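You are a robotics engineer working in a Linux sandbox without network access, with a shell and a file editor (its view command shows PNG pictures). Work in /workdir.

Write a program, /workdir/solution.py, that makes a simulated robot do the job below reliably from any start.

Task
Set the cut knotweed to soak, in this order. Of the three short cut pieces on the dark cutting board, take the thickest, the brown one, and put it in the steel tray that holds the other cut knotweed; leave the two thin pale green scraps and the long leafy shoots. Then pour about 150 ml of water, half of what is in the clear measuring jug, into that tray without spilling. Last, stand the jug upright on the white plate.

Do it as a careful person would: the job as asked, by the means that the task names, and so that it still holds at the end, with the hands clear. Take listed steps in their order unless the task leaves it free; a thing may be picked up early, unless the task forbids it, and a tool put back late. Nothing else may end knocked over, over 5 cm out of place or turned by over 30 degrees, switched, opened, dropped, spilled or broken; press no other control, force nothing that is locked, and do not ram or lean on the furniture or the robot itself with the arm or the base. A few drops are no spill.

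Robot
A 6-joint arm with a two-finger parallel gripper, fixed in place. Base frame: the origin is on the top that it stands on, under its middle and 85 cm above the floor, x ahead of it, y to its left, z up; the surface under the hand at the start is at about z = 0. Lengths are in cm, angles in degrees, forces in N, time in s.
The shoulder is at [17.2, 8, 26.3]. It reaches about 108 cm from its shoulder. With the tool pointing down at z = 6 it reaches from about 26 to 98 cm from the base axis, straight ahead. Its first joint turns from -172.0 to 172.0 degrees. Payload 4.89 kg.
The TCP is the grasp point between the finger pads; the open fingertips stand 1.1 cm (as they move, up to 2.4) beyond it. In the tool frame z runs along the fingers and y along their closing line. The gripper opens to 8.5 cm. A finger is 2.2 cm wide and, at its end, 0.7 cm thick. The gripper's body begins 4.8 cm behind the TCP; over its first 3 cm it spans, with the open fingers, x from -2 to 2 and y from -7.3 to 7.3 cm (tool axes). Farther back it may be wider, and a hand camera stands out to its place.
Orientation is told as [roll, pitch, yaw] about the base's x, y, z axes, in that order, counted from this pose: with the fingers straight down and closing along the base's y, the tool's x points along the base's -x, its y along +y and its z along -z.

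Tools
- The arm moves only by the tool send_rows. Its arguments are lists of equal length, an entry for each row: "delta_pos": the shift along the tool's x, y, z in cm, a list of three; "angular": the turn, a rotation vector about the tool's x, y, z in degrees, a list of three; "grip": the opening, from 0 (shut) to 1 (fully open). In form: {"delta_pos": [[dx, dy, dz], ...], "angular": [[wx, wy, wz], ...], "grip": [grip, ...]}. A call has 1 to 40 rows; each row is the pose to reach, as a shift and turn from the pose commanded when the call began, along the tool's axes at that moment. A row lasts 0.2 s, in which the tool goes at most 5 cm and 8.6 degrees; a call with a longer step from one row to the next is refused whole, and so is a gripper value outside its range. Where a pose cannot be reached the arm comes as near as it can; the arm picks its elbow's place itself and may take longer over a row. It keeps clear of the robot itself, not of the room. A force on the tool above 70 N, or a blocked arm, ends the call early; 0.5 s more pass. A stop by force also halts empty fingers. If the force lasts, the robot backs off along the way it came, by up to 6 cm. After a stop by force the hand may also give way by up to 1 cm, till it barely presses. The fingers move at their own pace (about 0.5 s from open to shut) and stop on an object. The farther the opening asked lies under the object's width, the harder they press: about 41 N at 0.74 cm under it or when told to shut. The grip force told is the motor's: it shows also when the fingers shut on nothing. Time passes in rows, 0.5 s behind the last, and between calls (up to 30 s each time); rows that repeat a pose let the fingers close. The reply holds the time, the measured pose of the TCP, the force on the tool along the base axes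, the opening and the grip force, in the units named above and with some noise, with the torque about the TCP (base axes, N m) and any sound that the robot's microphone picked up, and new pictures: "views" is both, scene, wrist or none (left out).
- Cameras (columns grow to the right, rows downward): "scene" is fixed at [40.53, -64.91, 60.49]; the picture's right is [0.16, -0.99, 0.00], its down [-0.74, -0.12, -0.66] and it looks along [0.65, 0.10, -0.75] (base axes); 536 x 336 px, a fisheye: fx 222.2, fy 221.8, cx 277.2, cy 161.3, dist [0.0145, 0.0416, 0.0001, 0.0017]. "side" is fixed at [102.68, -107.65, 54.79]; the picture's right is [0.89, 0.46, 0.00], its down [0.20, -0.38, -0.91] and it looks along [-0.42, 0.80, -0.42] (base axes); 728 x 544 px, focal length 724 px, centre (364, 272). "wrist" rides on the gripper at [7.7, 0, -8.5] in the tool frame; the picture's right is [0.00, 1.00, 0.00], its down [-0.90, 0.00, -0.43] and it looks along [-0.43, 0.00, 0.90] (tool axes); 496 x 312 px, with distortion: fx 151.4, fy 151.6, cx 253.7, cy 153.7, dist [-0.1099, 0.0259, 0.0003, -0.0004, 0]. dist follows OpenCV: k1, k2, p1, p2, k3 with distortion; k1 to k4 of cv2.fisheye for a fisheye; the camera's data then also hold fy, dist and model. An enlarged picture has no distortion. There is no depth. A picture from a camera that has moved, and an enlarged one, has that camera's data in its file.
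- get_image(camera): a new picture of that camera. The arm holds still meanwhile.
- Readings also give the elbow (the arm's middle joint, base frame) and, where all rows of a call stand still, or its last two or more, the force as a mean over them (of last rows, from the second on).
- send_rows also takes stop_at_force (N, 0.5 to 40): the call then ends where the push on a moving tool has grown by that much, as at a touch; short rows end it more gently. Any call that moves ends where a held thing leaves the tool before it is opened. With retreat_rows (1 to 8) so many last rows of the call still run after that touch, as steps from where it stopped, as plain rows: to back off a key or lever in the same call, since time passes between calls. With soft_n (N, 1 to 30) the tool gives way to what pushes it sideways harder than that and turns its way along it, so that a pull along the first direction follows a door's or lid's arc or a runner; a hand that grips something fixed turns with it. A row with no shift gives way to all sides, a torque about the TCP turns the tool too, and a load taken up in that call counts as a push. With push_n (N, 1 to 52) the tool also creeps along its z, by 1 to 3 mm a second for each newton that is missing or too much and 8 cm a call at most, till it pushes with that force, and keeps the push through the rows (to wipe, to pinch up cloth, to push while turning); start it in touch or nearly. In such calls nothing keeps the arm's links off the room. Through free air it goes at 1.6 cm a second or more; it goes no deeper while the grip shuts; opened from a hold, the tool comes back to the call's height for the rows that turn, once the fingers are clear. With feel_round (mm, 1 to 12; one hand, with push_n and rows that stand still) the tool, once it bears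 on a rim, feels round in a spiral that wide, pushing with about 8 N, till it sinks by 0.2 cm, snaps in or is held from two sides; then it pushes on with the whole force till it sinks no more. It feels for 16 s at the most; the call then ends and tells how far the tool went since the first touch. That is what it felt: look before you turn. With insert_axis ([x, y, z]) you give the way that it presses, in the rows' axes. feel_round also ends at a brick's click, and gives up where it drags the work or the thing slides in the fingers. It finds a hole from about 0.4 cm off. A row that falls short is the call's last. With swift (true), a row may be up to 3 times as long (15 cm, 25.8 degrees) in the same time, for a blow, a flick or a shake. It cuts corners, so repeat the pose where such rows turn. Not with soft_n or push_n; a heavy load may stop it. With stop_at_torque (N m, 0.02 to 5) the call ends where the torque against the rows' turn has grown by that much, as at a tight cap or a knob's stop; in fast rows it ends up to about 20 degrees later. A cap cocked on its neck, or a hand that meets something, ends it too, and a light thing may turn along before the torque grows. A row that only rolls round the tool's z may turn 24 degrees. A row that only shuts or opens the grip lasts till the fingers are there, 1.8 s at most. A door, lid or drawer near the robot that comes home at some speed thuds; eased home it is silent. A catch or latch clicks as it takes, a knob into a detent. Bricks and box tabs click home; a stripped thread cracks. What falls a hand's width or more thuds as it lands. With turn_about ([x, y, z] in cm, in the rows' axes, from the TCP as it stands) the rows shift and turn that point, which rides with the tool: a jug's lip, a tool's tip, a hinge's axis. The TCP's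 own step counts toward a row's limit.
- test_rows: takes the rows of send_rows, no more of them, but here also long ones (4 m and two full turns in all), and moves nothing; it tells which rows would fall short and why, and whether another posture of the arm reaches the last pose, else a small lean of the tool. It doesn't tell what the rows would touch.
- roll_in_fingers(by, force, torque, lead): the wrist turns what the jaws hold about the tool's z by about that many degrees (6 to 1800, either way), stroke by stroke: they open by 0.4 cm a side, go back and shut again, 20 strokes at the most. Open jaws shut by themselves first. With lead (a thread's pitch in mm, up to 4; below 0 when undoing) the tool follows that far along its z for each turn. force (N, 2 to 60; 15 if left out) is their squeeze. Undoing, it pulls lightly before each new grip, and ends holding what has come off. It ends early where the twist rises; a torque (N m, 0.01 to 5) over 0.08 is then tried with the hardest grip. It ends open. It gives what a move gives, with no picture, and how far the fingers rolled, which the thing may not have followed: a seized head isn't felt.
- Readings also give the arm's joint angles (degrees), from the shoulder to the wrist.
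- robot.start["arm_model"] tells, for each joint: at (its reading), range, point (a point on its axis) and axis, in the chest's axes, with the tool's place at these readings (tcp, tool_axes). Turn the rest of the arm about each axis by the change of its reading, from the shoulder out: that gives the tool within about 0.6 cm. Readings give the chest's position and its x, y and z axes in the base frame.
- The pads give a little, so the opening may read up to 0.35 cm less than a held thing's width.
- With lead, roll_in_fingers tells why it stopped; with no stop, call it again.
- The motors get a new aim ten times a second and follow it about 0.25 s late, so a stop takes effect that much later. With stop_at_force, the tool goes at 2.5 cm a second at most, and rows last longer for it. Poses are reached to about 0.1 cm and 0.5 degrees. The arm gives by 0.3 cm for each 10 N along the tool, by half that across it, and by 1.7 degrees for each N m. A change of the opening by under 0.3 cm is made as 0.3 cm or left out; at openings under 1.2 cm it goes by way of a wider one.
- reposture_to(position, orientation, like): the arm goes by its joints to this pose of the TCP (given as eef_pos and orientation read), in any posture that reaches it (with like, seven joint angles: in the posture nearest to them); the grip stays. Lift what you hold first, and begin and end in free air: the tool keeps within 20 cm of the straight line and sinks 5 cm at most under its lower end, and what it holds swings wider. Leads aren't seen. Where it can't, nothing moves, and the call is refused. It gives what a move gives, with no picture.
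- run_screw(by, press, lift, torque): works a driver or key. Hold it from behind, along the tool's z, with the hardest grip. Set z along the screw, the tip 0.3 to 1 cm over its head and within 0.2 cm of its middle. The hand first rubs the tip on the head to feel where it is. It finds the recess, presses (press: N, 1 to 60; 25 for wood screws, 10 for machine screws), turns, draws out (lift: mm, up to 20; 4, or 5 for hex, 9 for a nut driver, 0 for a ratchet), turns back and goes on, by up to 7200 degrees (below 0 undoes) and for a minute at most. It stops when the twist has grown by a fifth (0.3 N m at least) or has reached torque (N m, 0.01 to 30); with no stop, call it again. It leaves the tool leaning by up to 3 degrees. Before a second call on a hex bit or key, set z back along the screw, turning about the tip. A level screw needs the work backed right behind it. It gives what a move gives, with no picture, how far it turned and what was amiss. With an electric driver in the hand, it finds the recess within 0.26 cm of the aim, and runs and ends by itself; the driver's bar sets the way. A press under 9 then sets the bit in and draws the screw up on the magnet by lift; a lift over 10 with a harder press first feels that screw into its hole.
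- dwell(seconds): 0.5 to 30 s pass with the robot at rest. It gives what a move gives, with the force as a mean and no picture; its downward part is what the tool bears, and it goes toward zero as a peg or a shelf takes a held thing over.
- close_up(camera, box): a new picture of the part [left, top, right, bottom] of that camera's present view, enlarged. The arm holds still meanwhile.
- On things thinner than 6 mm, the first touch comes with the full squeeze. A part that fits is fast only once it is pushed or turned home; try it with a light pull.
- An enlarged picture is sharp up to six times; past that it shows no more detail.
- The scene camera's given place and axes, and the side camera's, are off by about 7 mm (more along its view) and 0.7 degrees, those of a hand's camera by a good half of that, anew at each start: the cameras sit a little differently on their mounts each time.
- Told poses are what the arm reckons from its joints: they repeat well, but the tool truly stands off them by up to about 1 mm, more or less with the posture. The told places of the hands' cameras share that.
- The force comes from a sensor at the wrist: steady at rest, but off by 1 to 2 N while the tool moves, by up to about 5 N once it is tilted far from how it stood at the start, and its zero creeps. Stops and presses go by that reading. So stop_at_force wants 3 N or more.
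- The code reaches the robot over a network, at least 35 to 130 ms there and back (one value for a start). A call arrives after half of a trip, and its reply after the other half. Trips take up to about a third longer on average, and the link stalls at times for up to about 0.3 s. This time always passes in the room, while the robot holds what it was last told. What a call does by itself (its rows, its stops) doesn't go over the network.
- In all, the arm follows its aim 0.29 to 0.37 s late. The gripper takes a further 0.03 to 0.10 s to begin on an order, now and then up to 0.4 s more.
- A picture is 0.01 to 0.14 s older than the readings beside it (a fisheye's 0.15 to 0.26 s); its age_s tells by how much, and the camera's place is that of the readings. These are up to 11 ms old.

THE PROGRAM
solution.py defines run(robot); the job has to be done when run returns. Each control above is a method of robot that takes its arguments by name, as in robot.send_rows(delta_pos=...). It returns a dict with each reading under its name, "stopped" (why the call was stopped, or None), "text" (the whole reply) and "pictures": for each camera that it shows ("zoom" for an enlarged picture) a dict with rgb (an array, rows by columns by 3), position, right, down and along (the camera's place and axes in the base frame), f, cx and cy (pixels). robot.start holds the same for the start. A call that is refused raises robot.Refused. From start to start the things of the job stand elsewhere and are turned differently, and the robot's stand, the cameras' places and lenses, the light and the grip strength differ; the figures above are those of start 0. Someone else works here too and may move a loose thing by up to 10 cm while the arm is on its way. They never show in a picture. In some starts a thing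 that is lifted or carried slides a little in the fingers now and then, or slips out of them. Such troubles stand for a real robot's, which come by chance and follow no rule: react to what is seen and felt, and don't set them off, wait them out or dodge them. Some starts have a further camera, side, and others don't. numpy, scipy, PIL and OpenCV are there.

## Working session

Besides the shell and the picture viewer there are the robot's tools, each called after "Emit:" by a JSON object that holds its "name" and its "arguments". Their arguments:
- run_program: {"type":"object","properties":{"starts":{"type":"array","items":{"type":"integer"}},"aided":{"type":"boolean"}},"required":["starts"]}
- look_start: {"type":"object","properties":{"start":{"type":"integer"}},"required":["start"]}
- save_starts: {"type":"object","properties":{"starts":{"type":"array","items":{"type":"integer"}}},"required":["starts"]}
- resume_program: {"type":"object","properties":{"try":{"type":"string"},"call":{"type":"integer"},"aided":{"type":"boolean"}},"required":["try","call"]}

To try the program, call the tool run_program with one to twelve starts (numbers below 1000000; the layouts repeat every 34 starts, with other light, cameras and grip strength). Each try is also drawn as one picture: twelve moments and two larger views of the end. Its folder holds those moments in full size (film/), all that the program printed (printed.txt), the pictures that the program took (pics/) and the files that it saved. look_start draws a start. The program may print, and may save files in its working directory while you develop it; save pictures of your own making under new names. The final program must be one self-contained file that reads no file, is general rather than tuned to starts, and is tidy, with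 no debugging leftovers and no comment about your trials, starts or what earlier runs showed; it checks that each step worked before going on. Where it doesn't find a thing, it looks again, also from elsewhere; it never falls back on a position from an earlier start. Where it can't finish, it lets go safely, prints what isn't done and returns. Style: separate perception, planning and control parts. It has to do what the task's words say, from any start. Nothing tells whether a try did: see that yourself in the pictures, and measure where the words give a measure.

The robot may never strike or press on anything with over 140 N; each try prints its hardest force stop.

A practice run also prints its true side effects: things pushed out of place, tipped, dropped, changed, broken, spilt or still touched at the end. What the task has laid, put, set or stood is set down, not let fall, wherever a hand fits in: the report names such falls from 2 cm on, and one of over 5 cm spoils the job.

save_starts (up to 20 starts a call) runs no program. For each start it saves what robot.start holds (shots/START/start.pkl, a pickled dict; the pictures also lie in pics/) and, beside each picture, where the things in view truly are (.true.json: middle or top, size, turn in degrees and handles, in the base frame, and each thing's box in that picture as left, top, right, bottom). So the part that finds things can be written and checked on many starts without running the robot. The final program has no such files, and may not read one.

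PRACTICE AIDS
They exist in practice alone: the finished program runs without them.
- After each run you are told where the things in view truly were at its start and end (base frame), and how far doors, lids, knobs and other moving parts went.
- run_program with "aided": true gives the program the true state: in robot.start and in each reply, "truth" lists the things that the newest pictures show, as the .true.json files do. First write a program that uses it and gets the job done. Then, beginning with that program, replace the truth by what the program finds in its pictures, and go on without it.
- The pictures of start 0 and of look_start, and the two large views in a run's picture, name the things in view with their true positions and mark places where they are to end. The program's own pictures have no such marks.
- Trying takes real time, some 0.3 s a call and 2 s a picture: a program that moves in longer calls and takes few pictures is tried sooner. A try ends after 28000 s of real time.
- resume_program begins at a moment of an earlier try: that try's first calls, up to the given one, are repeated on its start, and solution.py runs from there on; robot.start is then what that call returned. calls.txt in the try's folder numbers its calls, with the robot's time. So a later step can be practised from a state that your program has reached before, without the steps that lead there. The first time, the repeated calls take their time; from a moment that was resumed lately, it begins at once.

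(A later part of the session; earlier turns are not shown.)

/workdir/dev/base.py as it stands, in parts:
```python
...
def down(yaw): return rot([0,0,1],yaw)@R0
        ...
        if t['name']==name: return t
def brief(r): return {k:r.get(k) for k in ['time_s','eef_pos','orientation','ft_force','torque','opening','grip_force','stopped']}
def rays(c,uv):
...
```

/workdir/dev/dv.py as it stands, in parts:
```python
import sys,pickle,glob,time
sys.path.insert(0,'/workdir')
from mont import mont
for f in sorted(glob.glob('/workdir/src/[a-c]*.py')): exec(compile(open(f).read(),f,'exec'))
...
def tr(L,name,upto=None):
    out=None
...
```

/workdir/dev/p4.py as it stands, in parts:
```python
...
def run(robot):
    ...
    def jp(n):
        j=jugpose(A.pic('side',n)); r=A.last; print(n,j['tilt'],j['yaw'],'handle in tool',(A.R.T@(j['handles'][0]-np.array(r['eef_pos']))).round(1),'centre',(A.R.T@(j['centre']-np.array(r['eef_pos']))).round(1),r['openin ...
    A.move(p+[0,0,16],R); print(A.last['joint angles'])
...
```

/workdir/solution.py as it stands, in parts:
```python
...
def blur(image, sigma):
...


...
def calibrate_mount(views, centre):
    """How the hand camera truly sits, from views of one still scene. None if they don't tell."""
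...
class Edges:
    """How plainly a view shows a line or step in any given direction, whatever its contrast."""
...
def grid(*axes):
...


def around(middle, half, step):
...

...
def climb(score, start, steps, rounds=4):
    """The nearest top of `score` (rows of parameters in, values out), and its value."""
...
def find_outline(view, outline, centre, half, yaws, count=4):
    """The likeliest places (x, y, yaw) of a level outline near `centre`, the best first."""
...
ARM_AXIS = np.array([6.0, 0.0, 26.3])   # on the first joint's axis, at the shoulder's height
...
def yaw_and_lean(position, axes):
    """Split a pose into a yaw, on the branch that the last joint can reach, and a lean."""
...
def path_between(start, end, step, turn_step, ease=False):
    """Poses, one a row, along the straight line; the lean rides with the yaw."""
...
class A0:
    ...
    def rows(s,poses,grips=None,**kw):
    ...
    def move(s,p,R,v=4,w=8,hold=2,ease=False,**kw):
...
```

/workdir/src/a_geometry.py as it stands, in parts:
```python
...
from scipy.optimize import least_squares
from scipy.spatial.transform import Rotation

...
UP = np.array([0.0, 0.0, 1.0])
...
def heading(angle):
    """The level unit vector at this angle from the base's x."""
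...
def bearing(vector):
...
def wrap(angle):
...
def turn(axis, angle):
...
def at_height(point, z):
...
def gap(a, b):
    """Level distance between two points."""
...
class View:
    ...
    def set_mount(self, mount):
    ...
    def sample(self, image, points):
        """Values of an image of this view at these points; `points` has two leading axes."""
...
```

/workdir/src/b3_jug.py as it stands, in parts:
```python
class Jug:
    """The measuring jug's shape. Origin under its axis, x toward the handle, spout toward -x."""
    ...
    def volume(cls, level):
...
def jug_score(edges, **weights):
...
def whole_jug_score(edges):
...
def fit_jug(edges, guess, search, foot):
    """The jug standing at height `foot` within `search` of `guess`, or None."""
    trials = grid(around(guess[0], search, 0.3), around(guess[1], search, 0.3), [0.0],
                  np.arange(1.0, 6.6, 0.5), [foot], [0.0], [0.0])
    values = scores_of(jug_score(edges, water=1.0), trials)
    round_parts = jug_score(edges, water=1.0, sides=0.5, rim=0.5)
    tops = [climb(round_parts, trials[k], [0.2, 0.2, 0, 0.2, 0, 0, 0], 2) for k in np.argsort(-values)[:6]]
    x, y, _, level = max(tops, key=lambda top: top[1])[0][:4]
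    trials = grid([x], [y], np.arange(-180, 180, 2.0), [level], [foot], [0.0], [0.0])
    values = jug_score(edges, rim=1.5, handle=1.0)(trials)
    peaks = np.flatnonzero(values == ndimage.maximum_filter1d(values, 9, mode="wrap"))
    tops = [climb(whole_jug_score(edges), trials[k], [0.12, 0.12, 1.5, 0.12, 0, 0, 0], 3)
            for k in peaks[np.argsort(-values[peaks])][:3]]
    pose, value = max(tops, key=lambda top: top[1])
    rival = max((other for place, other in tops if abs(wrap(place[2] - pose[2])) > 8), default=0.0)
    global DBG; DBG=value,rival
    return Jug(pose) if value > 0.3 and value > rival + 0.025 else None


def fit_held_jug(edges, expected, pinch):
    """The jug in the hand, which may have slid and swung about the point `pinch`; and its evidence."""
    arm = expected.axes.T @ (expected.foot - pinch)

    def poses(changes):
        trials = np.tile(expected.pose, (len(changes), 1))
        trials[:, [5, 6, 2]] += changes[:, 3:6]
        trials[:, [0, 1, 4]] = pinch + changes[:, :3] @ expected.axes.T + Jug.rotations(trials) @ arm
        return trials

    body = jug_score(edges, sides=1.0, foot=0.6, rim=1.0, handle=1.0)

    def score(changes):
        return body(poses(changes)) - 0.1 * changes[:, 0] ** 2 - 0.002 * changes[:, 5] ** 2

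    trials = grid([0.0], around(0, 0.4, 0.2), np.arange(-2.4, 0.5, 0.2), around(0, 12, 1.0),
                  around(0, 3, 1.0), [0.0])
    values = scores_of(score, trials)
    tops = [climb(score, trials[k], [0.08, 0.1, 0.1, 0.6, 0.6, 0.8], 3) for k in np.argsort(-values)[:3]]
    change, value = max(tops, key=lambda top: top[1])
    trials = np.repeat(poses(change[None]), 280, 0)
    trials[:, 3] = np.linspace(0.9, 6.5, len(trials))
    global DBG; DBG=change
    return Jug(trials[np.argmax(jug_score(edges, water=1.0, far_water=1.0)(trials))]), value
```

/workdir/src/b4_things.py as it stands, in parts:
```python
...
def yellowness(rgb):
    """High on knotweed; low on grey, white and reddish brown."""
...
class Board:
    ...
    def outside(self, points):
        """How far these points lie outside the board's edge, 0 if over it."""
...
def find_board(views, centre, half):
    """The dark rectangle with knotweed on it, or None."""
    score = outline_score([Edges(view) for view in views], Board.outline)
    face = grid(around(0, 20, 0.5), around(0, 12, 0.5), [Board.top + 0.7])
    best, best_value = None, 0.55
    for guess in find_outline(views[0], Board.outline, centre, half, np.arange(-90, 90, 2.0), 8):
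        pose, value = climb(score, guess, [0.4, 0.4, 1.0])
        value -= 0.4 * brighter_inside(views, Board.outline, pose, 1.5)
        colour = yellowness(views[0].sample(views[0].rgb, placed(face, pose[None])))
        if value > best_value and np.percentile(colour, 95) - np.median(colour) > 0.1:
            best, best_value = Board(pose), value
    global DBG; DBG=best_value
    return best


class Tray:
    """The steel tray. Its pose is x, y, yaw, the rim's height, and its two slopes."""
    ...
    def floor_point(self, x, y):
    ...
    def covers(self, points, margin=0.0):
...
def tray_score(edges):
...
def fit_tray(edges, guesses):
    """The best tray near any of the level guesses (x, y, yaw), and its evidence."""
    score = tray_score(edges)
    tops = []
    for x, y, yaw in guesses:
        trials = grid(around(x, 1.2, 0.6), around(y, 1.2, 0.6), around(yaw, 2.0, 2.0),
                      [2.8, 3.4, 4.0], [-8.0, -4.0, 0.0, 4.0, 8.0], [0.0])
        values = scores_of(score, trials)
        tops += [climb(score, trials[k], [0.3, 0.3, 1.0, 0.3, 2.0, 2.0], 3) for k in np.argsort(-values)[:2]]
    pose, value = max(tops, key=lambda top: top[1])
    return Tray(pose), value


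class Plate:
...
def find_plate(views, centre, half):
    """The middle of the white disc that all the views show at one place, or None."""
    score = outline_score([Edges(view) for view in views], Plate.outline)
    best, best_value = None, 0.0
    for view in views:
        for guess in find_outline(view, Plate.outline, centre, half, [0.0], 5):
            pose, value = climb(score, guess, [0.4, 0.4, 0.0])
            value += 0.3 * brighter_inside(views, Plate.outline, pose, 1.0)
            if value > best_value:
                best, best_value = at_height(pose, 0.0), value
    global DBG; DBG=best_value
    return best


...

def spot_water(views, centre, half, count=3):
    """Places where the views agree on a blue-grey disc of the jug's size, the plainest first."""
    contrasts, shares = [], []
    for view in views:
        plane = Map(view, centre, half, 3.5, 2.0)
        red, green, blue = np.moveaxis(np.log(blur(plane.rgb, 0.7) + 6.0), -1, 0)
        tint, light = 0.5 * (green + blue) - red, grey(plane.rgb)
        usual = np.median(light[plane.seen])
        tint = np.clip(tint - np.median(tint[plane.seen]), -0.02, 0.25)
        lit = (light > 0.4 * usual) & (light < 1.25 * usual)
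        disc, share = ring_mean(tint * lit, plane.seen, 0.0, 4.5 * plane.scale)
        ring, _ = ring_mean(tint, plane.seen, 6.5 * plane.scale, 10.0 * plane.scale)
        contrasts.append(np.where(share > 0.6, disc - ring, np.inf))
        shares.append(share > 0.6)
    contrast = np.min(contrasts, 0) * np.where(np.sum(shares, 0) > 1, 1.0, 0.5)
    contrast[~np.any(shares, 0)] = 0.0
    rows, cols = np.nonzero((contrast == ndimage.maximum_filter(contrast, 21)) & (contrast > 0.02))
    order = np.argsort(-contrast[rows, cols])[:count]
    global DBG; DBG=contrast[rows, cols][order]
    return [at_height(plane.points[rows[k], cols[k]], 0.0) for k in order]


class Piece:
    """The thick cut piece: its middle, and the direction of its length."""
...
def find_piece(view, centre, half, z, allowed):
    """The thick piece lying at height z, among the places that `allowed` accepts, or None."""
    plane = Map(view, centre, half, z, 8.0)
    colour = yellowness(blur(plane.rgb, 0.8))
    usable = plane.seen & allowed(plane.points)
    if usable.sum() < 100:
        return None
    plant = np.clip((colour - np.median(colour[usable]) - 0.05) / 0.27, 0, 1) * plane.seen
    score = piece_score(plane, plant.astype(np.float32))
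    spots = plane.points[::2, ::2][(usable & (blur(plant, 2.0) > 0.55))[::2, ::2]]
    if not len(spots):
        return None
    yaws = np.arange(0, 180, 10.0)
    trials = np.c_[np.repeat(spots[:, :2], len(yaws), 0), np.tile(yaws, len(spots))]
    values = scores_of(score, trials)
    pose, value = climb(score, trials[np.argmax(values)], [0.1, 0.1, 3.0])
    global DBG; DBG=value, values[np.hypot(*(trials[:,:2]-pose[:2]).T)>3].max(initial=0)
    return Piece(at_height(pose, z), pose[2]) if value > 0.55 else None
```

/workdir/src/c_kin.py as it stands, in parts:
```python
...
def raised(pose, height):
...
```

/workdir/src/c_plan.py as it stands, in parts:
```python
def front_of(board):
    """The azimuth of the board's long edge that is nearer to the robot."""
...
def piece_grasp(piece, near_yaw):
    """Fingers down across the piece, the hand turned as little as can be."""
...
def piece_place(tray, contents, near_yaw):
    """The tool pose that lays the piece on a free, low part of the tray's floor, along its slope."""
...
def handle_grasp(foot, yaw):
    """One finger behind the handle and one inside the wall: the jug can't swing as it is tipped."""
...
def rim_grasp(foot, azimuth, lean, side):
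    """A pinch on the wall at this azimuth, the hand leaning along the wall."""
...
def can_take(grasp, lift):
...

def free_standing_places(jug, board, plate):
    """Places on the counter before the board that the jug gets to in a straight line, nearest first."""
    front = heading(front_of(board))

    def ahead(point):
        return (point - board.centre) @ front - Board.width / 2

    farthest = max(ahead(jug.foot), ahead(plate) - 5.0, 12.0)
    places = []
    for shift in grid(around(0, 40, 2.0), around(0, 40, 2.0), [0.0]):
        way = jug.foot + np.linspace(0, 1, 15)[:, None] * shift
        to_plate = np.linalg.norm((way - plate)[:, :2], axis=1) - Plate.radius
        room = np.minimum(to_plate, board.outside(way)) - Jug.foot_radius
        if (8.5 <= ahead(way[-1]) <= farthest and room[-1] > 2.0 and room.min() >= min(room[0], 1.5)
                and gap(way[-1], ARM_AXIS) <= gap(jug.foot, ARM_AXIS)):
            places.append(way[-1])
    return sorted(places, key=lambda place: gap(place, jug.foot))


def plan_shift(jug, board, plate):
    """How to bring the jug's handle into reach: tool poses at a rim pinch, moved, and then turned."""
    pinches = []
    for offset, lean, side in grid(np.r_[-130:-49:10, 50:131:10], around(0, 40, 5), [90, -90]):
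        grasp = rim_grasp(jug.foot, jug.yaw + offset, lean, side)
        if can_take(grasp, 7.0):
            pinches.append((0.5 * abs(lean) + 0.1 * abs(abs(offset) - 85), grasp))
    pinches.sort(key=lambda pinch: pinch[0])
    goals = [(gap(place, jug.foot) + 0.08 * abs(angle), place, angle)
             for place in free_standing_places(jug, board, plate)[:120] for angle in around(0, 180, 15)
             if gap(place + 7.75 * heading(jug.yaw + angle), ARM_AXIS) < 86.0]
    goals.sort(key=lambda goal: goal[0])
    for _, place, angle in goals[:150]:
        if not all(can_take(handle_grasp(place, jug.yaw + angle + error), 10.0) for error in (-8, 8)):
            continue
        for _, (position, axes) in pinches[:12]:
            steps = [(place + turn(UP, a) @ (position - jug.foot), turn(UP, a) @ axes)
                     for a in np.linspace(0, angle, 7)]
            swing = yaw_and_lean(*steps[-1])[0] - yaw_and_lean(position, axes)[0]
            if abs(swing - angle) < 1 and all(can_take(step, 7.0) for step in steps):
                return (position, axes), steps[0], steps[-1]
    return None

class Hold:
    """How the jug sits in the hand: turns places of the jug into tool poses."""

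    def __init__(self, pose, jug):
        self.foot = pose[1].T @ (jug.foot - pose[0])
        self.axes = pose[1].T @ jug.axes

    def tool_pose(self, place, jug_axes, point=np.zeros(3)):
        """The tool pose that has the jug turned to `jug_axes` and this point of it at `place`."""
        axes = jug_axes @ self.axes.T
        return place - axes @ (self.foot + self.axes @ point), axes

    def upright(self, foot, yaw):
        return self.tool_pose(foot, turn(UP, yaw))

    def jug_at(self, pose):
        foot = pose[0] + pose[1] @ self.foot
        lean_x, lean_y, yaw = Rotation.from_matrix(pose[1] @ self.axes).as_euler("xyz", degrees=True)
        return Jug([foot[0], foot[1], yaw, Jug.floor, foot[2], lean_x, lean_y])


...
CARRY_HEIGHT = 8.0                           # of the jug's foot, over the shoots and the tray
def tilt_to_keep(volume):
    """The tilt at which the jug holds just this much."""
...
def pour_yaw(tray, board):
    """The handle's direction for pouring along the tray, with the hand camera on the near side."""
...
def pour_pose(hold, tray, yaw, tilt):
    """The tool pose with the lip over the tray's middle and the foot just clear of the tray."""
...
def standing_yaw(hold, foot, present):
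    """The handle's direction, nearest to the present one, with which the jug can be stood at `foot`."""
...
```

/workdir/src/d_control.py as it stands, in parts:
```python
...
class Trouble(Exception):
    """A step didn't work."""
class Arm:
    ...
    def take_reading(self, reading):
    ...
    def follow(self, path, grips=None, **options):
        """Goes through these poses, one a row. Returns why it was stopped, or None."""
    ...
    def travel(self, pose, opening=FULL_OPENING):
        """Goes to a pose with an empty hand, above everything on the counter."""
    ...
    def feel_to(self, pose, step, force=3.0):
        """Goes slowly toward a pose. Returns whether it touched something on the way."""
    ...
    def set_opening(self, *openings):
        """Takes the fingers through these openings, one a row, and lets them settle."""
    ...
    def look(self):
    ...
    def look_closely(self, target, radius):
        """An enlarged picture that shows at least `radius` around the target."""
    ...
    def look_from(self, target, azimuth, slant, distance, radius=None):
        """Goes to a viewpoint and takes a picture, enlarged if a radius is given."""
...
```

```bash
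cd /workdir; python3 - <<'E'
s=open('src/c_plan.py').read()
a=s.index('def free_standing_places'); b=s.index('class Hold')
s=s[:a]+'''def free_standing_places(jug, board, plate):
    """Places on the counter before the board, each with the lift that the jug needs on its way."""
    front = heading(front_of(board))

    def ahead(point):
        return (point - board.centre) @ front - Board.width / 2

    farthest = max(ahead(jug.foot), ahead(plate) - 5.0, 12.0)
    for shift in grid(around(0, 50, 2.0), around(0, 50, 2.0), [0.0]):
        place = at_height(jug.foot + shift, 0.0)
        if 8.5 <= ahead(place) <= farthest and gap(place, ARM_AXIS) <= gap(jug.foot, ARM_AXIS):
            way = jug.foot + np.linspace(0, 1, 25)[:, None] * shift
            to_plate = np.linalg.norm((way - plate)[:, :2], axis=1) - Plate.radius
            room = np.minimum(to_plate, board.outside(way)) - Jug.foot_radius
            if room[-1] > 2.0:
                yield place, 1.5 if room.min() > 1.0 else 3.5


def plan_shift(jug, board, plate):
    """How to bring the jug's handle into reach: the rim pinch, the lift, the new place and the turn."""
    pinches = []
    for offset, lean, side in grid(np.r_[-130:-49:10, 50:131:10], around(0, 40, 5), [90, -90]):
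        grasp = rim_grasp(jug.foot, jug.yaw + offset, lean, side)
        if can_take(grasp, 7.0):
            pinches.append((0.5 * abs(lean) + 0.1 * abs(abs(offset) - 85), grasp))
    pinches.sort(key=lambda pinch: pinch[0])
    goals = [(gap(place, jug.foot) + 0.08 * abs(angle) + 5 * lift, lift, place, angle)
             for place, lift in free_standing_places(jug, board, plate) for angle in around(0, 180, 15)
             if gap(place + 7.75 * heading(jug.yaw + angle), ARM_AXIS) < 86.0]
    goals.sort(key=lambda goal: goal[0])
    for _, lift, place, angle in goals[:300]:
        if not all(can_take(handle_grasp(place, jug.yaw + angle + error), 10.0) for error in (-8, 8)):
            continue
        for _, grasp in pinches[:12]:
            steps = [Hold(grasp, jug).upright(place, jug.yaw + a) for a in np.linspace(0, angle, 7)]
            swing = yaw_and_lean(*steps[-1])[0] - yaw_and_lean(*grasp)[0]
            if abs(swing - angle) < 1 and all(can_take(step, 7.0) for step in steps):
                return grasp, lift, place, angle
    return None


'''+s[b:]
open('src/c_plan.py','w').write(s)

s=open('src/b4_things.py').read()
s=s.replace('''    pose, value = max(tops, key=lambda top: top[1])
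    return Tray(pose), value
''','''    pose, value = max(tops, key=lambda top: top[1])
    note('tray',pose,value)
    return Tray(pose) if value > 0.35 else None


def tray_contents(view, tray):
    """Points of the tray's floor (its own x and y) that knotweed lies on."""
    spots = np.stack(np.meshgrid(around(0, 9.0, 0.2), around(0, 7.0, 0.2), [0.7 - Tray.depth]), -1)[:, :, 0]
    colour = blur(yellowness(view.sample(view.rgb, tray.centre + spots @ tray.axes.T)), 1.2)
    covered = ndimage.binary_opening(colour > np.percentile(colour, 45) + 0.05, np.ones((3, 3)))
    return spots[covered][:, :2]


def tray_stayed(view, tray):
    """Whether the view shows the tray's rim where it was."""
    pose, value = climb(tray_score([Edges(view)]), tray.pose, [0.2, 0.2, 0, 0, 0, 0], 2)
    note('tray stayed',gap(pose,tray.pose),value)
    return value > 0.15 and gap(pose, tray.pose) < 0.8
''').replace('"""The best tray near any of the level guesses (x, y, yaw), and its evidence."""','"""The tray near any of the level guesses (x, y, yaw), or None."""')
s=s.replace("global DBG; DBG=best_value\n    return best\n\n\nclass Tray","note('board',best and best.centre,best_value)\n    return best\n\n\nclass Tray")
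s=s.replace("global DBG; DBG=best_value","note('plate',best,best_value)").replace("best, best_value = None, 0.0","best, best_value = None, 0.45")
s=s.replace("global DBG; DBG=contrast[rows, cols][order]","note('water',plane.points[rows[order], cols[order],:2].tolist(),contrast[rows, cols][order])")
s=s.replace("global DBG; DBG=value, values[np.hypot(*(trials[:,:2]-pose[:2]).T)>3].max(initial=0)","note('piece',pose,value, values[np.hypot(*(trials[:,:2]-pose[:2]).T)>3].max(initial=0))")
s=s.replace("def spot_water(views, centre, half, count=3):","def spot_water(views, centre, half, allowed, count=3):").replace("contrast[~np.any(shares, 0)] = 0.0","contrast[~(np.any(shares, 0) & allowed(plane.points))] = 0.0")
open('src/b4_things.py','w').write(s)

s=open('src/b3_jug.py').read()
s=s.replace("global DBG; DBG=value,rival","note('jug',pose[:5],value,rival,Jug.volume(pose[3]))")
s=s.replace('''    global DBG; DBG=change
    return Jug(trials[np.argmax(jug_score(edges, water=1.0, far_water=1.0)(trials))]), value
''','''    held = Jug(trials[np.argmax(jug_score(edges, water=1.0, far_water=1.0)(trials))])
    note('held',change,value,held.water)
    return held if value > 0.2 else None


def jug_stayed(view, jug):
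    """Whether the view shows the jug where it was."""
    pose, value = climb(whole_jug_score([Edges(view)]), jug.pose, [0.1, 0.1, 1.0, 0, 0, 0, 0], 2)
    note('jug stayed',(pose-jug.pose)[:3],value)
    return value > 0.22 and gap(pose, jug.pose) < 0.5 and abs(pose[2] - jug.yaw) < 5
''').replace("about the point `pinch`; and its evidence.","about the point `pinch`, or None.")
open('src/b3_jug.py','w').write(s)
E
cat > src/e_job.py <<'E'


# ======================================================================================
# The job
# ======================================================================================

ASKED_VOLUME = 150.0
PIECE_CARRY_HEIGHT = 9.0    # of the TCP: the piece just clears the shoots and the tray's rim
JUG_HOVER = 7.0


def in_reach(points):
    distance = np.linalg.norm((points - ARM_AXIS)[..., :2], axis=-1)
    return (distance > 32) & (distance < 120)


class Job:
    def __init__(self, arm):
        self.arm = arm
        self.board = self.tray = self.contents = self.plate = None
        self.hold = None        # how the jug sits in the hand, while it is held
        self.jug_home = None    # the jug as it stood when it was last taken
        self.has_piece = False

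    # ---- looking -----------------------------------------------------------------------

    def survey(self):
        """Finds the board and the tray, and from these views how the hand camera truly sits."""
        for direction in (-15, -40, 0, -65, -15):
            aim = 62 * heading(direction)
            overview = self.arm.look_from(aim, 225, 15, 42)
            board = overview and find_board([overview], aim, 50)
            if not board:
                continue
            front = front_of(board)
            behind = board.centre - 18 * heading(front)
            views = [self.arm.look_from(board.centre, front, 10, 32, 19),
                     self.arm.look_from(board.centre, front - 90, 35, 32, 17),
                     self.arm.look_from(behind, front - 90, 15, 27, 15),
                     self.arm.look_from(board.centre, front - 180, 10, 30, 17),
                     self.arm.look_from(behind, front, 15, 27, 15)]
            views = [view for view in views if view] + [overview]
            mount = calibrate_mount(views, board.centre - 5 * heading(front))
            note('mount',mount)
            if mount is None:
                continue
            self.arm.mount = mount
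            for view in views:
                view.set_mount(mount)
            self.board = find_board([views[0], overview], board.centre, 32)
            if self.board:
                if not self.take_tray_from([views[-2], views[2]], behind):
                    self.locate_tray(behind)
                return
        raise Trouble("the cutting board was not found")

    def take_tray_from(self, views, aim):
        guesses = find_outline(views[0], Tray.rim + 4 * UP, aim, 28, np.arange(-90, 90, 3.0), 3)
        tray = fit_tray([Edges(view) for view in views], guesses)
        contents = tray_contents(views[0], tray) if tray else []
        if len(contents) < 50:
            return False
        self.tray, self.contents = tray, contents
        return True

    def locate_tray(self, aim):
        front = front_of(self.board)
        for shift in (0, 12, -12):
            target = at_height(aim, 3.0) + shift * heading(front + 90)
            views = [self.arm.look_from(target, front - 90, 15, 32, 22),
                     self.arm.look_from(target, front, 15, 32, 22)]
            if all(views) and self.take_tray_from(views[::-1], target):
                return
        raise Trouble("the steel tray was not found")

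    def piece_in(self, view, centre, half):
        """The thick piece outside the tray, on the board or on the counter beside it."""
        def allowed(points):
            return (self.board.outside(points) < 12) & ~self.tray.covers(points, 0.3)

        piece = find_piece(view, centre, half, Board.top + Piece.thickness / 2, allowed)
        if piece and self.board.outside(piece.centre) > 0.3:
            piece = find_piece(view, piece.centre, 6, Piece.thickness / 2, allowed)
        return piece

    def locate_piece(self):
        front = front_of(self.board)
        for swing, slant, distance, radius in ((0, 10, 32, 21), (-90, 20, 36, 26), (-180, 10, 34, 24)):
            view = self.arm.look_from(self.board.centre, front + swing, slant, distance, radius)
            piece = view and self.piece_in(view, self.board.centre, 36)
            if piece:
                return piece
        return None

    def look_along_counter(self, more=False):
        """Views of the counter before the board, and the middle of what they show."""
        front = front_of(self.board)
        middle, along = at_height(self.board.centre, 0) + 28 * heading(front), heading(front + 90)
        stops = ((-20, 15), (10, 30), (40, 30)) if more else ((5, 15), (33, 15))
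        views = [self.arm.look_from(middle + shift * along, front, slant, 42) for shift, slant in stops]
        return [view for view in views if view], middle + 20 * along

    def floor_under(self, point):
        if self.plate is not None and gap(point, self.plate) < 5.0:
            return Plate.floor
        return Board.top if self.board.outside(point) == 0 else 0.0

    def look_at_jug(self, guess):
        toward_robot, target = bearing(ARM_AXIS - guess), at_height(guess, 1.0)
        views = [self.arm.look_from(target, toward_robot + swing, slant, 33, 13.5)
                 for swing, slant in ((40, 45), (-40, 45), (0, 30))]
        edges = [Edges(view) for view in views if view]
        return fit_jug(edges, guess, 3.0, self.floor_under(guess)) if len(edges) > 1 else None

    def locate_jug(self, guess=None):
        """The jug, looked for first where it should be and then all along the counter."""
        jug = None if guess is None else self.look_at_jug(guess)
        if jug:
            return jug
        for more in (False, False, True):
            views, middle = self.look_along_counter(more)
            plate = find_plate(views, middle, 60)
            self.plate = self.plate if plate is None else plate
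            for guess in spot_water(views, middle, 60, in_reach, 3 if more else 1):
                jug = self.look_at_jug(guess)
                if jug and self.plate is not None:
                    return jug
        raise Trouble("the jug or the plate was not found")

    # ---- the piece ---------------------------------------------------------------------

    def holds_piece(self):
        self.has_piece = 0.95 < self.arm.opening < 2.0
        return self.has_piece

    def pick_piece(self, piece):
        """Comes down on the piece, following it if it is moved. Returns whether it is held."""
        arm = self.arm
        for _ in range(4):
            grasp = piece_grasp(piece, arm.yaw)
            if grasp is None:
                raise Trouble("the piece is out of reach")
            arm.travel(raised(grasp, 7.0))
            seen = self.piece_in(arm.look_closely(piece.centre, 7.0), piece.centre, 8)
            if seen is None:
                return False
            settled = gap(seen.centre, piece.centre) < 1.0 and abs(wrap(2 * (seen.yaw - piece.yaw))) < 30
            piece = seen
            if settled:
                break
        grasp = piece_grasp(piece, arm.yaw)
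        arm.move(raised(grasp, 2.5), opening=2.7)
        if not arm.feel_to(grasp, 0.3, 4.0):
            arm.set_opening(2.0, 1.4, 0.6)
        note('gripped',arm.opening,arm.reading['grip_force'])
        if self.holds_piece():
            return True
        arm.set_opening(2.7)
        arm.move(raised(arm.pose, 6.0))
        return False

    def lay_piece(self):
        """Carries the held piece low to the tray and lays it down. Returns where, or None."""
        arm = self.arm
        origin = arm.pose
        place = piece_place(self.tray, self.contents, front_of(self.board) + 180)
        note('place',self.tray.local(place[0]),len(self.contents))
        above = (at_height(place[0], PIECE_CARRY_HEIGHT), place[1])
        try:
            arm.move(raised(origin, 1.5), step=1.0)
            if not self.holds_piece():
                return None
            arm.move((at_height(origin[0], PIECE_CARRY_HEIGHT), origin[1]), step=2.0)
            arm.move(above, step=3.0, ease=True)
        except Trouble:
            if self.holds_piece():
                raise
        if not self.holds_piece():
            return None
        if not tray_stayed(arm.look(), self.tray):
            arm.move((at_height(origin[0], PIECE_CARRY_HEIGHT), origin[1]), step=3.0, ease=True)
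            self.set_piece_down(origin)
            self.locate_tray(self.tray.centre)
            return None
        self.set_piece_down(place)
        return place[0]

    def set_piece_down(self, pose):
        arm = self.arm
        arm.follow(path_between(arm.pose, raised(pose, 1.2), 1.5, 4.0))
        touched = arm.feel_to(raised(pose, -0.6), 0.12)
        note('piece down',touched,arm.pose[0]-pose[0],arm.opening,arm.reading['ft_force'])
        arm.set_opening(1.6, 2.0, 2.6)
        self.has_piece = False
        arm.move(raised(arm.pose, 7.0), step=2.0)

    def piece_is_in_tray(self):
        """Whether a thick piece lies in the tray where there was none before."""
        view = self.arm.look_from(self.tray.centre, front_of(self.board), 15, 27, 15)

        def allowed(points):
            local = self.tray.local(points)[..., :2]
            nearest = cKDTree(self.contents).query(local)[0]
            return self.tray.covers(points, -1.0) & (nearest > 0.6)

        height = self.tray.floor_point(0, 0)[2] + Piece.thickness / 2
        return find_piece(view, self.tray.centre, 14, height, allowed) is not None

    def put_piece_in_tray(self):
        for _ in range(6):
            piece = self.locate_piece()
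            if piece is None:
                if self.piece_is_in_tray():
                    return
                raise Trouble("the thick piece was not found")
            if self.pick_piece(piece) and self.lay_piece() is not None and self.piece_is_in_tray():
                return
        raise Trouble("the thick piece could not be carried to the tray")

    # ---- the jug -----------------------------------------------------------------------

    def grip_jug(self, jug, grasp, wide, width):
        """Comes down with the fingers `wide` apart and shuts them. Returns whether they hold it."""
        arm = self.arm
        arm.travel(raised(grasp, JUG_HOVER))
        if not jug_stayed(arm.look(), jug):
            return False
        arm.move(raised(grasp, JUG_HOVER - 1.5), opening=wide)
        if not arm.feel_to(grasp, 0.4, 4.0):
            arm.set_opening(*np.arange(wide, max(width - 0.5, 1.2), -0.4), 0.0, 0.0)
            note('jug gripped',arm.opening,arm.reading['grip_force'],arm.reading['ft_force'],arm.pose[0]-grasp[0])
            if abs(arm.opening - width) < 0.5:
                self.hold, self.jug_home = Hold(arm.pose, jug), jug
                self.held_width, self.wide = arm.opening, wide
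                return True
        arm.set_opening(wide)
        arm.move(raised(arm.pose, JUG_HOVER), step=1.5)
        return False

    def carry_jug(self, foot, yaw, step=2.0):
        self.arm.move(self.hold.upright(foot, yaw), step, 5.0, ease=True, pivot=self.hold.foot)

    def set_jug_down(self, foot, yaw):
        """Lowers the jug till it stands, lets go and draws the hand out upward."""
        arm = self.arm
        touched = arm.feel_to(self.hold.upright(foot - 0.8 * UP, yaw), 0.14)
        note('jug down',touched,self.hold.jug_at(arm.pose).foot-foot,arm.opening,arm.reading['ft_force'])
        arm.set_opening(*np.linspace(self.held_width + 0.3, self.wide, 4))
        self.hold = None
        arm.move(raised(arm.pose, JUG_HOVER), step=1.5)

    def shift_jug(self, jug):
        """Takes the jug by its rim to where its handle is in reach. Returns where it should stand."""
        plan = plan_shift(jug, self.board, self.plate)
        if plan is None:
            raise Trouble("the jug is out of reach")
        grasp, lift, place, angle = plan
        note('shift',lift,place-jug.foot,angle,'lean',np.linalg.norm(yaw_and_lean(*grasp)[1]))
        if not self.grip_jug(jug, grasp, 3.0, 0.3):
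            return jug.foot
        self.carry_jug(jug.foot + lift * UP, jug.yaw, 0.7)
        probe(self,'rim lifted')
        self.carry_jug(at_height(place, jug.foot[2] + lift), jug.yaw, 1.5)
        self.carry_jug(at_height(place, jug.foot[2] + lift), jug.yaw + angle)
        probe(self,'rim turned')
        self.set_jug_down(place, jug.yaw + angle)
        return place

    def take_jug(self, guess=None):
        """Ends with the jug held by its handle, a little above where it stood."""
        for _ in range(7):
            jug = self.locate_jug(guess)
            guess = jug.foot
            grasp = handle_grasp(jug.foot, jug.yaw)
            if not can_take(grasp, 10.0):
                guess = self.shift_jug(jug)
            elif self.grip_jug(jug, grasp, 6.9, 4.85):
                self.carry_jug(jug.foot + 3.0 * UP, jug.yaw, 0.7)
                return jug
        raise Trouble("the jug could not be gripped")

    def check_hold(self):
        """Looks at how the jug sits in the hand now. Returns it as seen, or None, and the view."""
        arm = self.arm
        view = arm.look()
        expected = self.hold.jug_at(arm.pose)
        close = arm.look_closely(expected.foot + 4 * UP, 9.0)
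        held = fit_held_jug([Edges(view), Edges(close)], expected, arm.pose[0])
        probe(self,'check',held)
        if held:
            self.hold = Hold(arm.pose, held)
        return held, view

    def pour_down_to(self, volume, present):
        arm, yaw = self.arm, pour_yaw(self.tray, self.board)
        first, last = tilt_to_keep(present) - 4.0, tilt_to_keep(volume)
        note('pour',present,volume,first,last)

        def tip(tilts):
            stopped = arm.follow([pour_pose(self.hold, self.tray, yaw, tilt) for tilt in tilts])
            if stopped:
                raise Trouble(f"the pour was stopped: {stopped}")

        tip(np.linspace(0, first, 24)[1:])
        tip(np.r_[np.arange(first, last, 0.35), last])
        probe(self,'tipped')
        arm.take_reading(arm.robot.dwell(seconds=4.0))
        probe(self,'tipped')
        tip(np.r_[last - 1, np.linspace(last - 3, 0, 20), 0])

    def pour_water(self):
        jug = self.take_jug()
        self.check_hold()
        self.keep = jug.water - (ASKED_VOLUME + jug.water / 2) / 2
        yaw = pour_yaw(self.tray, self.board)
        before_board = at_height(self.board.centre, CARRY_HEIGHT) + Board.width / 2 * heading(front_of(self.board))
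        self.carry_jug(at_height(jug.foot, CARRY_HEIGHT), jug.yaw)
        self.carry_jug(before_board, jug.yaw)
        self.carry_jug(before_board, yaw)
        self.check_hold()
        self.carry_jug(self.hold.jug_at(pour_pose(self.hold, self.tray, yaw, 0.0)).foot, yaw)
        held, view = self.check_hold()
        tray_stayed(view, self.tray)
        self.pour_down_to(self.keep, jug.water)
        self.check_hold()

    def stand_jug_on_plate(self):
        arm = self.arm
        yaw = self.hold.jug_at(arm.pose).yaw
        for height in (CARRY_HEIGHT, 4.0):
            yaw = standing_yaw(self.hold, self.plate, yaw)
            self.carry_jug(at_height(self.plate, height), yaw)
            held, view = self.check_hold()
            plate = find_plate([view], self.plate, 24)
            self.plate = self.plate if plate is None else plate
        self.carry_jug(at_height(self.plate, Plate.floor + 1.2), yaw, 1.0)
        self.set_jug_down(at_height(self.plate, Plate.floor), yaw)
        jug = self.look_at_jug(self.plate)


def run(robot):
    job = Job(Arm(robot))
    job.survey()
    job.put_piece_in_tray()
    job.pour_water()
    job.stand_jug_on_plate()
E
sed -i 's/^from scipy.spatial.transform import Rotation/from scipy.spatial import cKDTree\nfrom scipy.spatial.transform import Rotation/' src/a_geometry.py
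cat > dev/hook.py <<'E'


import pickle,traceback
np.set_printoptions(precision=2,suppress=True,linewidth=200)
LOG=[]; NOTES=[]; STATE={'t':0,'n':0}
def _f(x):
    if isinstance(x,(float,np.floating)): return '%.2f'%x
    return str(np.array(x)) if isinstance(x,(list,tuple)) else str(x)
def note(*a): NOTES.append('[%d %.0f] '%(STATE['n'],STATE['t'])+' '.join(_f(x) for x in a))
def _truth(r,name):
    T=r.get('truth') or []; T=T['things'] if isinstance(T,dict) else T
    return next((t for t in T if t['name']==name),None)
def probe(job,name,held=None):
    arm=job.arm
    if 'truth' not in arm.robot.start: return
    t=_truth(arm.robot.get_image(camera='wrist'),'measuring jug') if name!='check' else _truth(LOG[-1],'measuring jug')
    if not t: return
    for j,n in((job.hold.jug_at(arm.pose),'exp'),(held,'fit')):
        if j: note('  probe',name,n,'true-minus (jug axes)',j.axes.T@(np.array(t['centre'])-j.foot-j.axes@[1.35,0,7.27]),'tilt',t['tilt'],'vs',np.degrees(np.arccos(j.axes[2,2])),'yaw',wrap(t['yaw']-j.yaw),'open',arm.opening)
class Proxy:
    def __init__(s,r): s.r=r; s.start=r.start; s.Refused=r.Refused; s.last=r.start
    def __getattr__(s,n):
        def f(**k):
            r=getattr(s.r,n)(**k); STATE['n']+=1
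            if 'time_s' in r: STATE['t']=r['time_s']; s.last=r
            if r.get('stopped') and 'as much as was asked' not in r['stopped']: note('STOP',r['stopped'][:110])
            if n in('get_image','close_up'):
                LOG.append(dict(name=str(STATE['n']),pic=list(r['pictures'].values())[0],truth=r.get('truth'),last={q:s.last[q] for q in('eef_pos','orientation','opening','time_s')}))
            return r
        return f
_run=run
def run(robot):
    try: _run(Proxy(robot))
    except Exception: note(traceback.format_exc()); print('CRASH',traceback.format_exc()[-300:])
    open('notes.txt','w').write('\n'.join(NOTES)+'\n')
    pickle.dump(LOG,open('log.pkl','wb'))
E
cat >> dev/dv.py <<'E'
def note(*a): print(*a)
E
echo 'cd /workdir; cat src/*.py dev/hook.py > solution.py; python3 -c "import ast;ast.parse(open(\"solution.py\").read())"' > mk.sh; sh mk.sh
```

```text
(no output)
```

Emit:
{"name": "run_program", "arguments": {"starts": [39,44], "aided": true}}

```text
start 39: the program ran to its end; ended at 226 s after 115 calls; force stops 0; side effects: none; picture: runs/011_start39/film.png
truly, at the start (base frame, cm): knotweed piece middle [53.7, -9.8, 2.6], turned 23.0 degrees; steel tray middle [79.0, -3.1, 2.6], turned -53.0 degrees; measuring jug middle [69.6, -59.5, 7.3], turned 119.0 degrees; side plate middle [44.9, -41.9, 1.0], turned 52.0 degrees
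truly, at the end (base frame, cm): knotweed piece middle [78.4, 2.7, 1.6], turned 38.0 degrees; steel tray middle [79.1, -3.0, 2.6], turned -52.0 degrees; measuring jug middle [45.9, -44.2, 7.9], turned -55.0 degrees; side plate middle [44.9, -41.9, 1.0], turned 52.0 degrees; thin knotweed offcut middle [61.8, -20.4, 2.3], turned 126.0 degrees; knotweed stub middle [65.9, -22.2, 2.3], turned 143.0 degrees; cutting board middle [64.4, -14.2, 1.0], turned -51.0 degrees; fourth length of the stout knotweed shoot middle [65.5, -11.8, 2.8], turned 133.0 degrees; third length of the stout knotweed shoot middle [68.8, -15.7, 2.8], turned 130.0 degrees; fifth length of the stout knotweed shoot middle [62.1, -8.7, 2.7], turned 140.0 degrees; second length of the stout knotweed shoot middle [72.1, -19.9, 2.8], turned 127.0 degrees; sixth length of the stout knotweed shoot middle [58.5, -5.4, 2.6], turned 136.0 degrees; leafy tip of the slender knotweed shoot middle [59.1, -4.7, 3.4], turned 159.0 degrees; third length of the slender knotweed shoot middle [69.1, -13.3, 2.6], turned 130.0 degrees; fourth length of the slender knotweed shoot middle [66.0, -9.9, 2.5], turned 135.0 degrees; sixth length of the slender knotweed shoot middle [62.3, -6.5, 2.6], turned 152.0 degrees
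truly, parts that move: induction plate heat dial turns from 210 (shut) to 0 (open) degrees: 210 at the start, 210 to 210 on the way, 210 at the end

start 44: the program ran to its end; ended at 218 s after 104 calls; force stops 0; side effects: none; picture: runs/011_start44/film.png
truly, at the start (base frame, cm): knotweed piece middle [49.8, -12.7, 2.6], turned -5.0 degrees; steel tray middle [79.0, -3.0, 2.6], turned -52.0 degrees; measuring jug middle [72.9, -76.3, 7.3], turned -105.0 degrees; side plate middle [45.8, -42.5, 1.0], turned 169.0 degrees; leafy tip of the slender knotweed shoot middle [59.1, -4.7, 3.4], turned 159.0 degrees; leafy tip of the stout knotweed shoot middle [55.1, -1.0, 2.8], turned 134.0 degrees; sixth length of the stout knotweed shoot middle [58.5, -5.4, 2.6], turned 136.0 degrees; fifth length of the stout knotweed shoot middle [62.1, -8.7, 2.7], turned 140.0 degrees; sixth length of the slender knotweed shoot middle [62.3, -6.5, 2.6], turned 152.0 degrees; thin knotweed offcut middle [61.8, -20.4, 2.3], turned 126.0 degrees; fourth length of the stout knotweed shoot middle [65.5, -11.8, 2.8], turned 133.0 degrees; fourth length of the split knotweed shoot middle [63.3, -2.4, 2.5], turned 123.0 degrees; fifth length of the split knotweed shoot middle [61.6, 0.7, 2.4], turned 113.0 degrees; fourth length of the slender knotweed shoot middle [66.0, -9.9, 2.5], turned 135.0 degrees; cutting board middle [64.4, -14.2, 1.0], turned -51.0 degrees; third length of the split knotweed shoot middle [67.0, -7.0, 2.6], turned 131.0 degrees
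truly, at the end (base frame, cm): knotweed piece middle [80.6, -2.0, 1.8], turned 36.0 degrees; steel tray middle [79.1, -3.0, 2.6], turned -52.0 degrees; measuring jug middle [47.3, -44.6, 7.9], turned -42.0 degrees; side plate middle [45.8, -42.5, 1.0], turned 169.0 degrees; thin knotweed offcut middle [61.8, -20.4, 2.3], turned 126.0 degrees; knotweed stub middle [65.9, -22.1, 2.3], turned 143.0 degrees; cutting board middle [64.4, -14.2, 1.0], turned -51.0 degrees; third length of the stout knotweed shoot middle [68.8, -15.7, 2.8], turned 130.0 degrees; fourth length of the stout knotweed shoot middle [65.5, -11.8, 2.8], turned 133.0 degrees; second length of the stout knotweed shoot middle [72.1, -19.8, 2.8], turned 127.0 degrees; fifth length of the stout knotweed shoot middle [62.1, -8.7, 2.7], turned 140.0 degrees; sixth length of the stout knotweed shoot middle [58.5, -5.4, 2.6], turned 136.0 degrees; leafy tip of the slender knotweed shoot middle [59.1, -4.7, 3.4], turned 159.0 degrees; third length of the slender knotweed shoot middle [69.1, -13.3, 2.6], turned 130.0 degrees; fourth length of the slender knotweed shoot middle [66.0, -9.9, 2.5], turned 135.0 degrees; second length of the slender knotweed shoot middle [73.2, -18.1, 2.7], turned 131.0 degrees
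truly, parts that move: induction plate heat dial turns from 210 (shut) to 0 (open) degrees: 210 at the start, 210 to 210 on the way, 210 at the end
```

```bash
cd /workdir; cat runs/011_start39/notes.txt; echo; cat runs/011_start44/notes.txt
```

```text
[2 3] board [ 63.79 -15.15   1.9 ] 0.82
[13 22] mount [-0.27 -0.47  0.12 -0.24  0.44  0.22]
[13 22] board [ 64.44 -14.4    1.9 ] 0.85
[13 22] tray [ 79.03  -3.07 -52.25   4.    -8.    -1.5 ] 0.55
[15 28] piece [ 53.67 -10.08  22.25] 0.89 0.43
[18 31] piece [ 53.71 -10.03  23.75] 0.83 0.53
[21 37] gripped 1.37 13.90
[21 37] place [-5.    3.5  -0.14] 1777
[25 43] tray stayed 0.14 0.35
[27 47] piece down True [-0.    0.03  0.19] 1.37 [ 0.4 -0.1  0.4]
[32 54] piece [78.23  2.33 36.25] 0.71 0.00
[36 60] plate [ 44.83 -42.16   0.  ] 1.10
[36 60] water [[ 71.63 -60.66]] [0.08]
[42 68] jug [ 70.36 -60.89 120.     4.43   0.  ] 0.45 0.35 309.81
[45 74] jug stayed [-0.05  0.    5.5 ] 0.29
[52 86] jug [ 70.36 -60.89 119.62   4.4    0.  ] 0.45 0.34 307.37
[55 91] jug stayed [0.   0.05 5.5 ] 0.28
[62 103] jug [ 70.39 -60.92 119.62   4.37   0.  ] 0.45 0.32 304.94
[65 109] jug stayed [-0.1  0.   5.5] 0.29
[72 121] jug [ 70.35 -60.89 119.62   4.4    0.  ] 0.45 0.35 307.37
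[75 126] jug stayed [ 0.  0. -3.] 0.28
[78 135] jug gripped 4.92 21.30 [ 0.2  0.3 -0.3] [-0.01 -0.02  0.01]
[81 137] held [ 0.    0.15 -2.6   3.65  2.6   0.2 ] 0.35 462.08
[81 137]   probe check exp true-minus (jug axes) [ 0.19 -0.07  0.05] tilt 1 vs 0.41 yaw -1.63 open 4.88
[81 137]   probe check fit true-minus (jug axes) [ 0.26 -0.3   2.38] tilt 1 vs 4.80 yaw -1.83 open 4.88
[87 163] held [ 0.06 -0.18  0.48 -0.3  -3.15  0.4 ] 0.27 422.95
[87 163]   probe check exp true-minus (jug axes) [ 0.28 -0.28  1.78] tilt 5 vs 0.18 yaw -2.61 open 4.88
[87 163]   probe check fit true-minus (jug axes) [-0.06 -0.03  1.65] tilt 5 vs 3.28 yaw -3.01 open 4.88
[90 170] held [-0.04  0.   -2.3  -4.75 -0.3  -0.8 ] 0.31 326.37
[90 170]   probe check exp true-minus (jug axes) [ 0.   -0.17  1.33] tilt 3 vs 0.30 yaw -4.71 open 4.85
[90 170]   probe check fit true-minus (jug axes) [ 0.04 -0.05  3.63] tilt 3 vs 4.49 yaw -3.91 open 4.85
[90 170] tray stayed 0.10 0.33
[90 170] pour 307.37 155.53 55.94 67.87
[93 184]   probe tipped exp true-minus (jug axes) [0.01 0.02 3.68] tilt 69 vs 68.01 yaw -9.95 open 4.85
[95 189]   probe tipped exp true-minus (jug axes) [0.   0.03 3.68] tilt 69 vs 68.01 yaw -9.95 open 4.85
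[98 194] held [-0.1   0.15  0.25 -1.4  -0.6   0.2 ] 0.26 267.93
[98 194]   probe check exp true-minus (jug axes) [-0.    0.    3.65] tilt 2 vs 0.50 yaw -3.79 open 4.85
[98 194]   probe check fit true-minus (jug axes) [ 0.04 -0.    3.46] tilt 2 vs 1.96 yaw -3.99 open 4.85
[102 205] held [ 0.08  0.05 -0.22  3.85  3.    0.  ] 0.34 301.88
[102 205]   probe check exp true-minus (jug axes) [ 0.03 -0.02  3.52] tilt 3 vs 0.29 yaw -4.12 open 4.85
[102 205]   probe check fit true-minus (jug axes) [ 0.19 -0.39  3.42] tilt 3 vs 5.17 yaw -4.12 open 4.85
[102 205] plate [ 44.78 -42.11   0.  ] 0.77
[105 208] held [ 0.04 -0.68 -1.    3.5   0.55  0.2 ] 0.35 379.28
[105 208]   probe check exp true-minus (jug axes) [ 0.23 -0.44  3.34] tilt 3 vs 0.28 yaw -3.94 open 4.85
[105 208]   probe check fit true-minus (jug axes) [0.24 0.   4.27] tilt 3 vs 3.68 yaw -4.14 open 4.85
[105 208] plate [ 44.78 -42.16   0.  ] 0.77
[107 214] jug down False [ 0.11  0.04 -0.86] 4.85 [ 0.2  0.1 -2.9]
[115 226] jug [ 45.08 -43.32 -54.75   2.4    0.65] 0.36 0.31 149.41

[2 2] board [ 64.54 -14.1    1.9 ] 0.86
[13 22] mount [ 0.08 -0.31 -0.24 -0.23  0.04  0.02]
[13 22] board [ 64.34 -14.1    1.9 ] 0.85
[13 22] tray [ 79.    -2.95 -52.5    3.93  -8.     0.  ] 0.56
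[15 28] piece [ 49.66 -12.67  -4.12] 0.86 0.43
[18 32] piece [ 49.62 -12.7  174.88] 0.87 0.00
[21 39] gripped 1.33 29.00
[21 39] place [-3.5   3.5  -0.14] 1740
[25 46] tray stayed 0.10 0.38
[27 51] piece down True [ 0.   -0.02  0.08] 1.33 [-0.2 -0.4  0.6]
[32 58] piece [79.33  1.58 36.25] 0.69 0.00
[36 64] plate [ 45.73 -42.42   0.  ] 1.11
[36 64] water [[ 74.38 -74.82]] [0.07]
[42 73] jug [  73.25  -74.79 -104.38    4.33    0.  ] 0.38 0.27 301.70
[42 73] shift 1.50 [-6.  8.  0.] -75 lean 20.29
[44 76] jug stayed [0.   0.05 1.  ] 0.31
[47 84] jug gripped 0.52 37.50 [0.4 0.1 0.8] [ 0.03 -0.03  0.06]
[49 86]   probe rim lifted exp true-minus (jug axes) [ 0.47 -0.23  0.01] tilt 0 vs 0.14 yaw -2.36 open 0.52
[52 95]   probe rim turned exp true-minus (jug axes) [ 0.41 -0.11 -0.08] tilt 0 vs 0.14 yaw -1.96 open 0.52
[53 99] jug down True [-0.02 -0.03  0.07] 0.52 [ 0.  -0.2 -4.9]
[61 114] jug [  66.88  -66.56 -180.75    4.33    0.  ] 0.40 0.31 301.70
[64 118] jug stayed [0. 0. 0.] 0.39
[67 126] jug gripped 4.88 38.30 [0.  0.2 2.6] [-0.02 -0.01  0.06]
[70 129] held [ 0.18  0.08 -0.8   0.45  1.2   1.  ] 0.38 344.45
[70 129]   probe check exp true-minus (jug axes) [0.17 0.12 0.03] tilt 1 vs 0.30 yaw -0.25 open 4.88
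[70 129]   probe check fit true-minus (jug axes) [0.06 0.13 0.7 ] tilt 1 vs 1.21 yaw -1.25 open 4.88
[76 151] held [-0.04 -0.45 -2.25  6.   -1.45 -0.4 ] 0.27 445.01
[76 151]   probe check exp true-minus (jug axes) [ 0.25 -0.05 -0.  ] tilt 3 vs 0.11 yaw -0.66 open 4.88
[76 151]   probe check fit true-minus (jug axes) [0.23 0.09 2.37] tilt 3 vs 6.23 yaw -0.26 open 4.88
[79 159] held [ 0.06  0.08 -0.7   3.85  3.45 -0.6 ] 0.28 76.79
[79 159]   probe check exp true-minus (jug axes) [0.18 0.16 1.95] tilt 6 vs 0.18 yaw 0.54 open 4.88
[79 159]   probe check fit true-minus (jug axes) [ 0.41 -0.31  2.34] tilt 6 vs 5.20 yaw 1.14 open 4.88
[79 159] tray stayed 0.00 0.32
[79 159] pour 301.70 151.27 56.21 68.13
[82 174]   probe tipped exp true-minus (jug axes) [ 0.33 -0.22  2.21] tilt 72 vs 68.38 yaw 13.13 open 4.85
[84 178]   probe tipped exp true-minus (jug axes) [ 0.33 -0.22  2.21] tilt 72 vs 68.38 yaw 13.13 open 4.85
[87 184] held [-0.18  0.63 -0.22  4.25 -1.05  0.2 ] 0.33 159.09
[87 184]   probe check exp true-minus (jug axes) [ 0.31 -0.15  2.1 ] tilt 9 vs 0.33 yaw 7.51 open 4.77
[87 184]   probe check fit true-minus (jug axes) [ 0.38 -1.14  2.54] tilt 9 vs 4.46 yaw 7.31 open 4.77
[91 195] held [ -0.04  -0.05  -1.57 -11.     3.3    0.  ] 0.33 182.40
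[91 195]   probe check exp true-minus (jug axes) [ 0.33 -1.05  2.18] tilt 12 vs 0.12 yaw 10.39 open 4.62
[91 195]   probe check fit true-minus (jug axes) [ 0.62 -0.1   3.31] tilt 12 vs 11.56 yaw 10.39 open 4.62
[91 195] plate [ 45.68 -42.57   0.  ] 0.56
[94 198] held [ 0.   -0.2  -1.77  1.75 -1.6   0.6 ] 0.32 394.33
[94 198]   probe check exp true-minus (jug axes) [ 0.63 -0.14  3.27] tilt 5 vs 0.51 yaw 9.06 open 4.62
[94 198]   probe check fit true-minus (jug axes) [ 0.51 -0.01  5.2 ] tilt 5 vs 1.88 yaw 8.46 open 4.62
[94 198] plate [ 45.68 -42.42   0.  ] 0.79
[96 205] jug down False [ 0.07  0.03 -0.87] 4.62 [-0.3 -0.1 -2.6]
[104 218] jug [ 46.14 -43.64 -42.     1.84   0.65] 0.35 0.32 106.73
```

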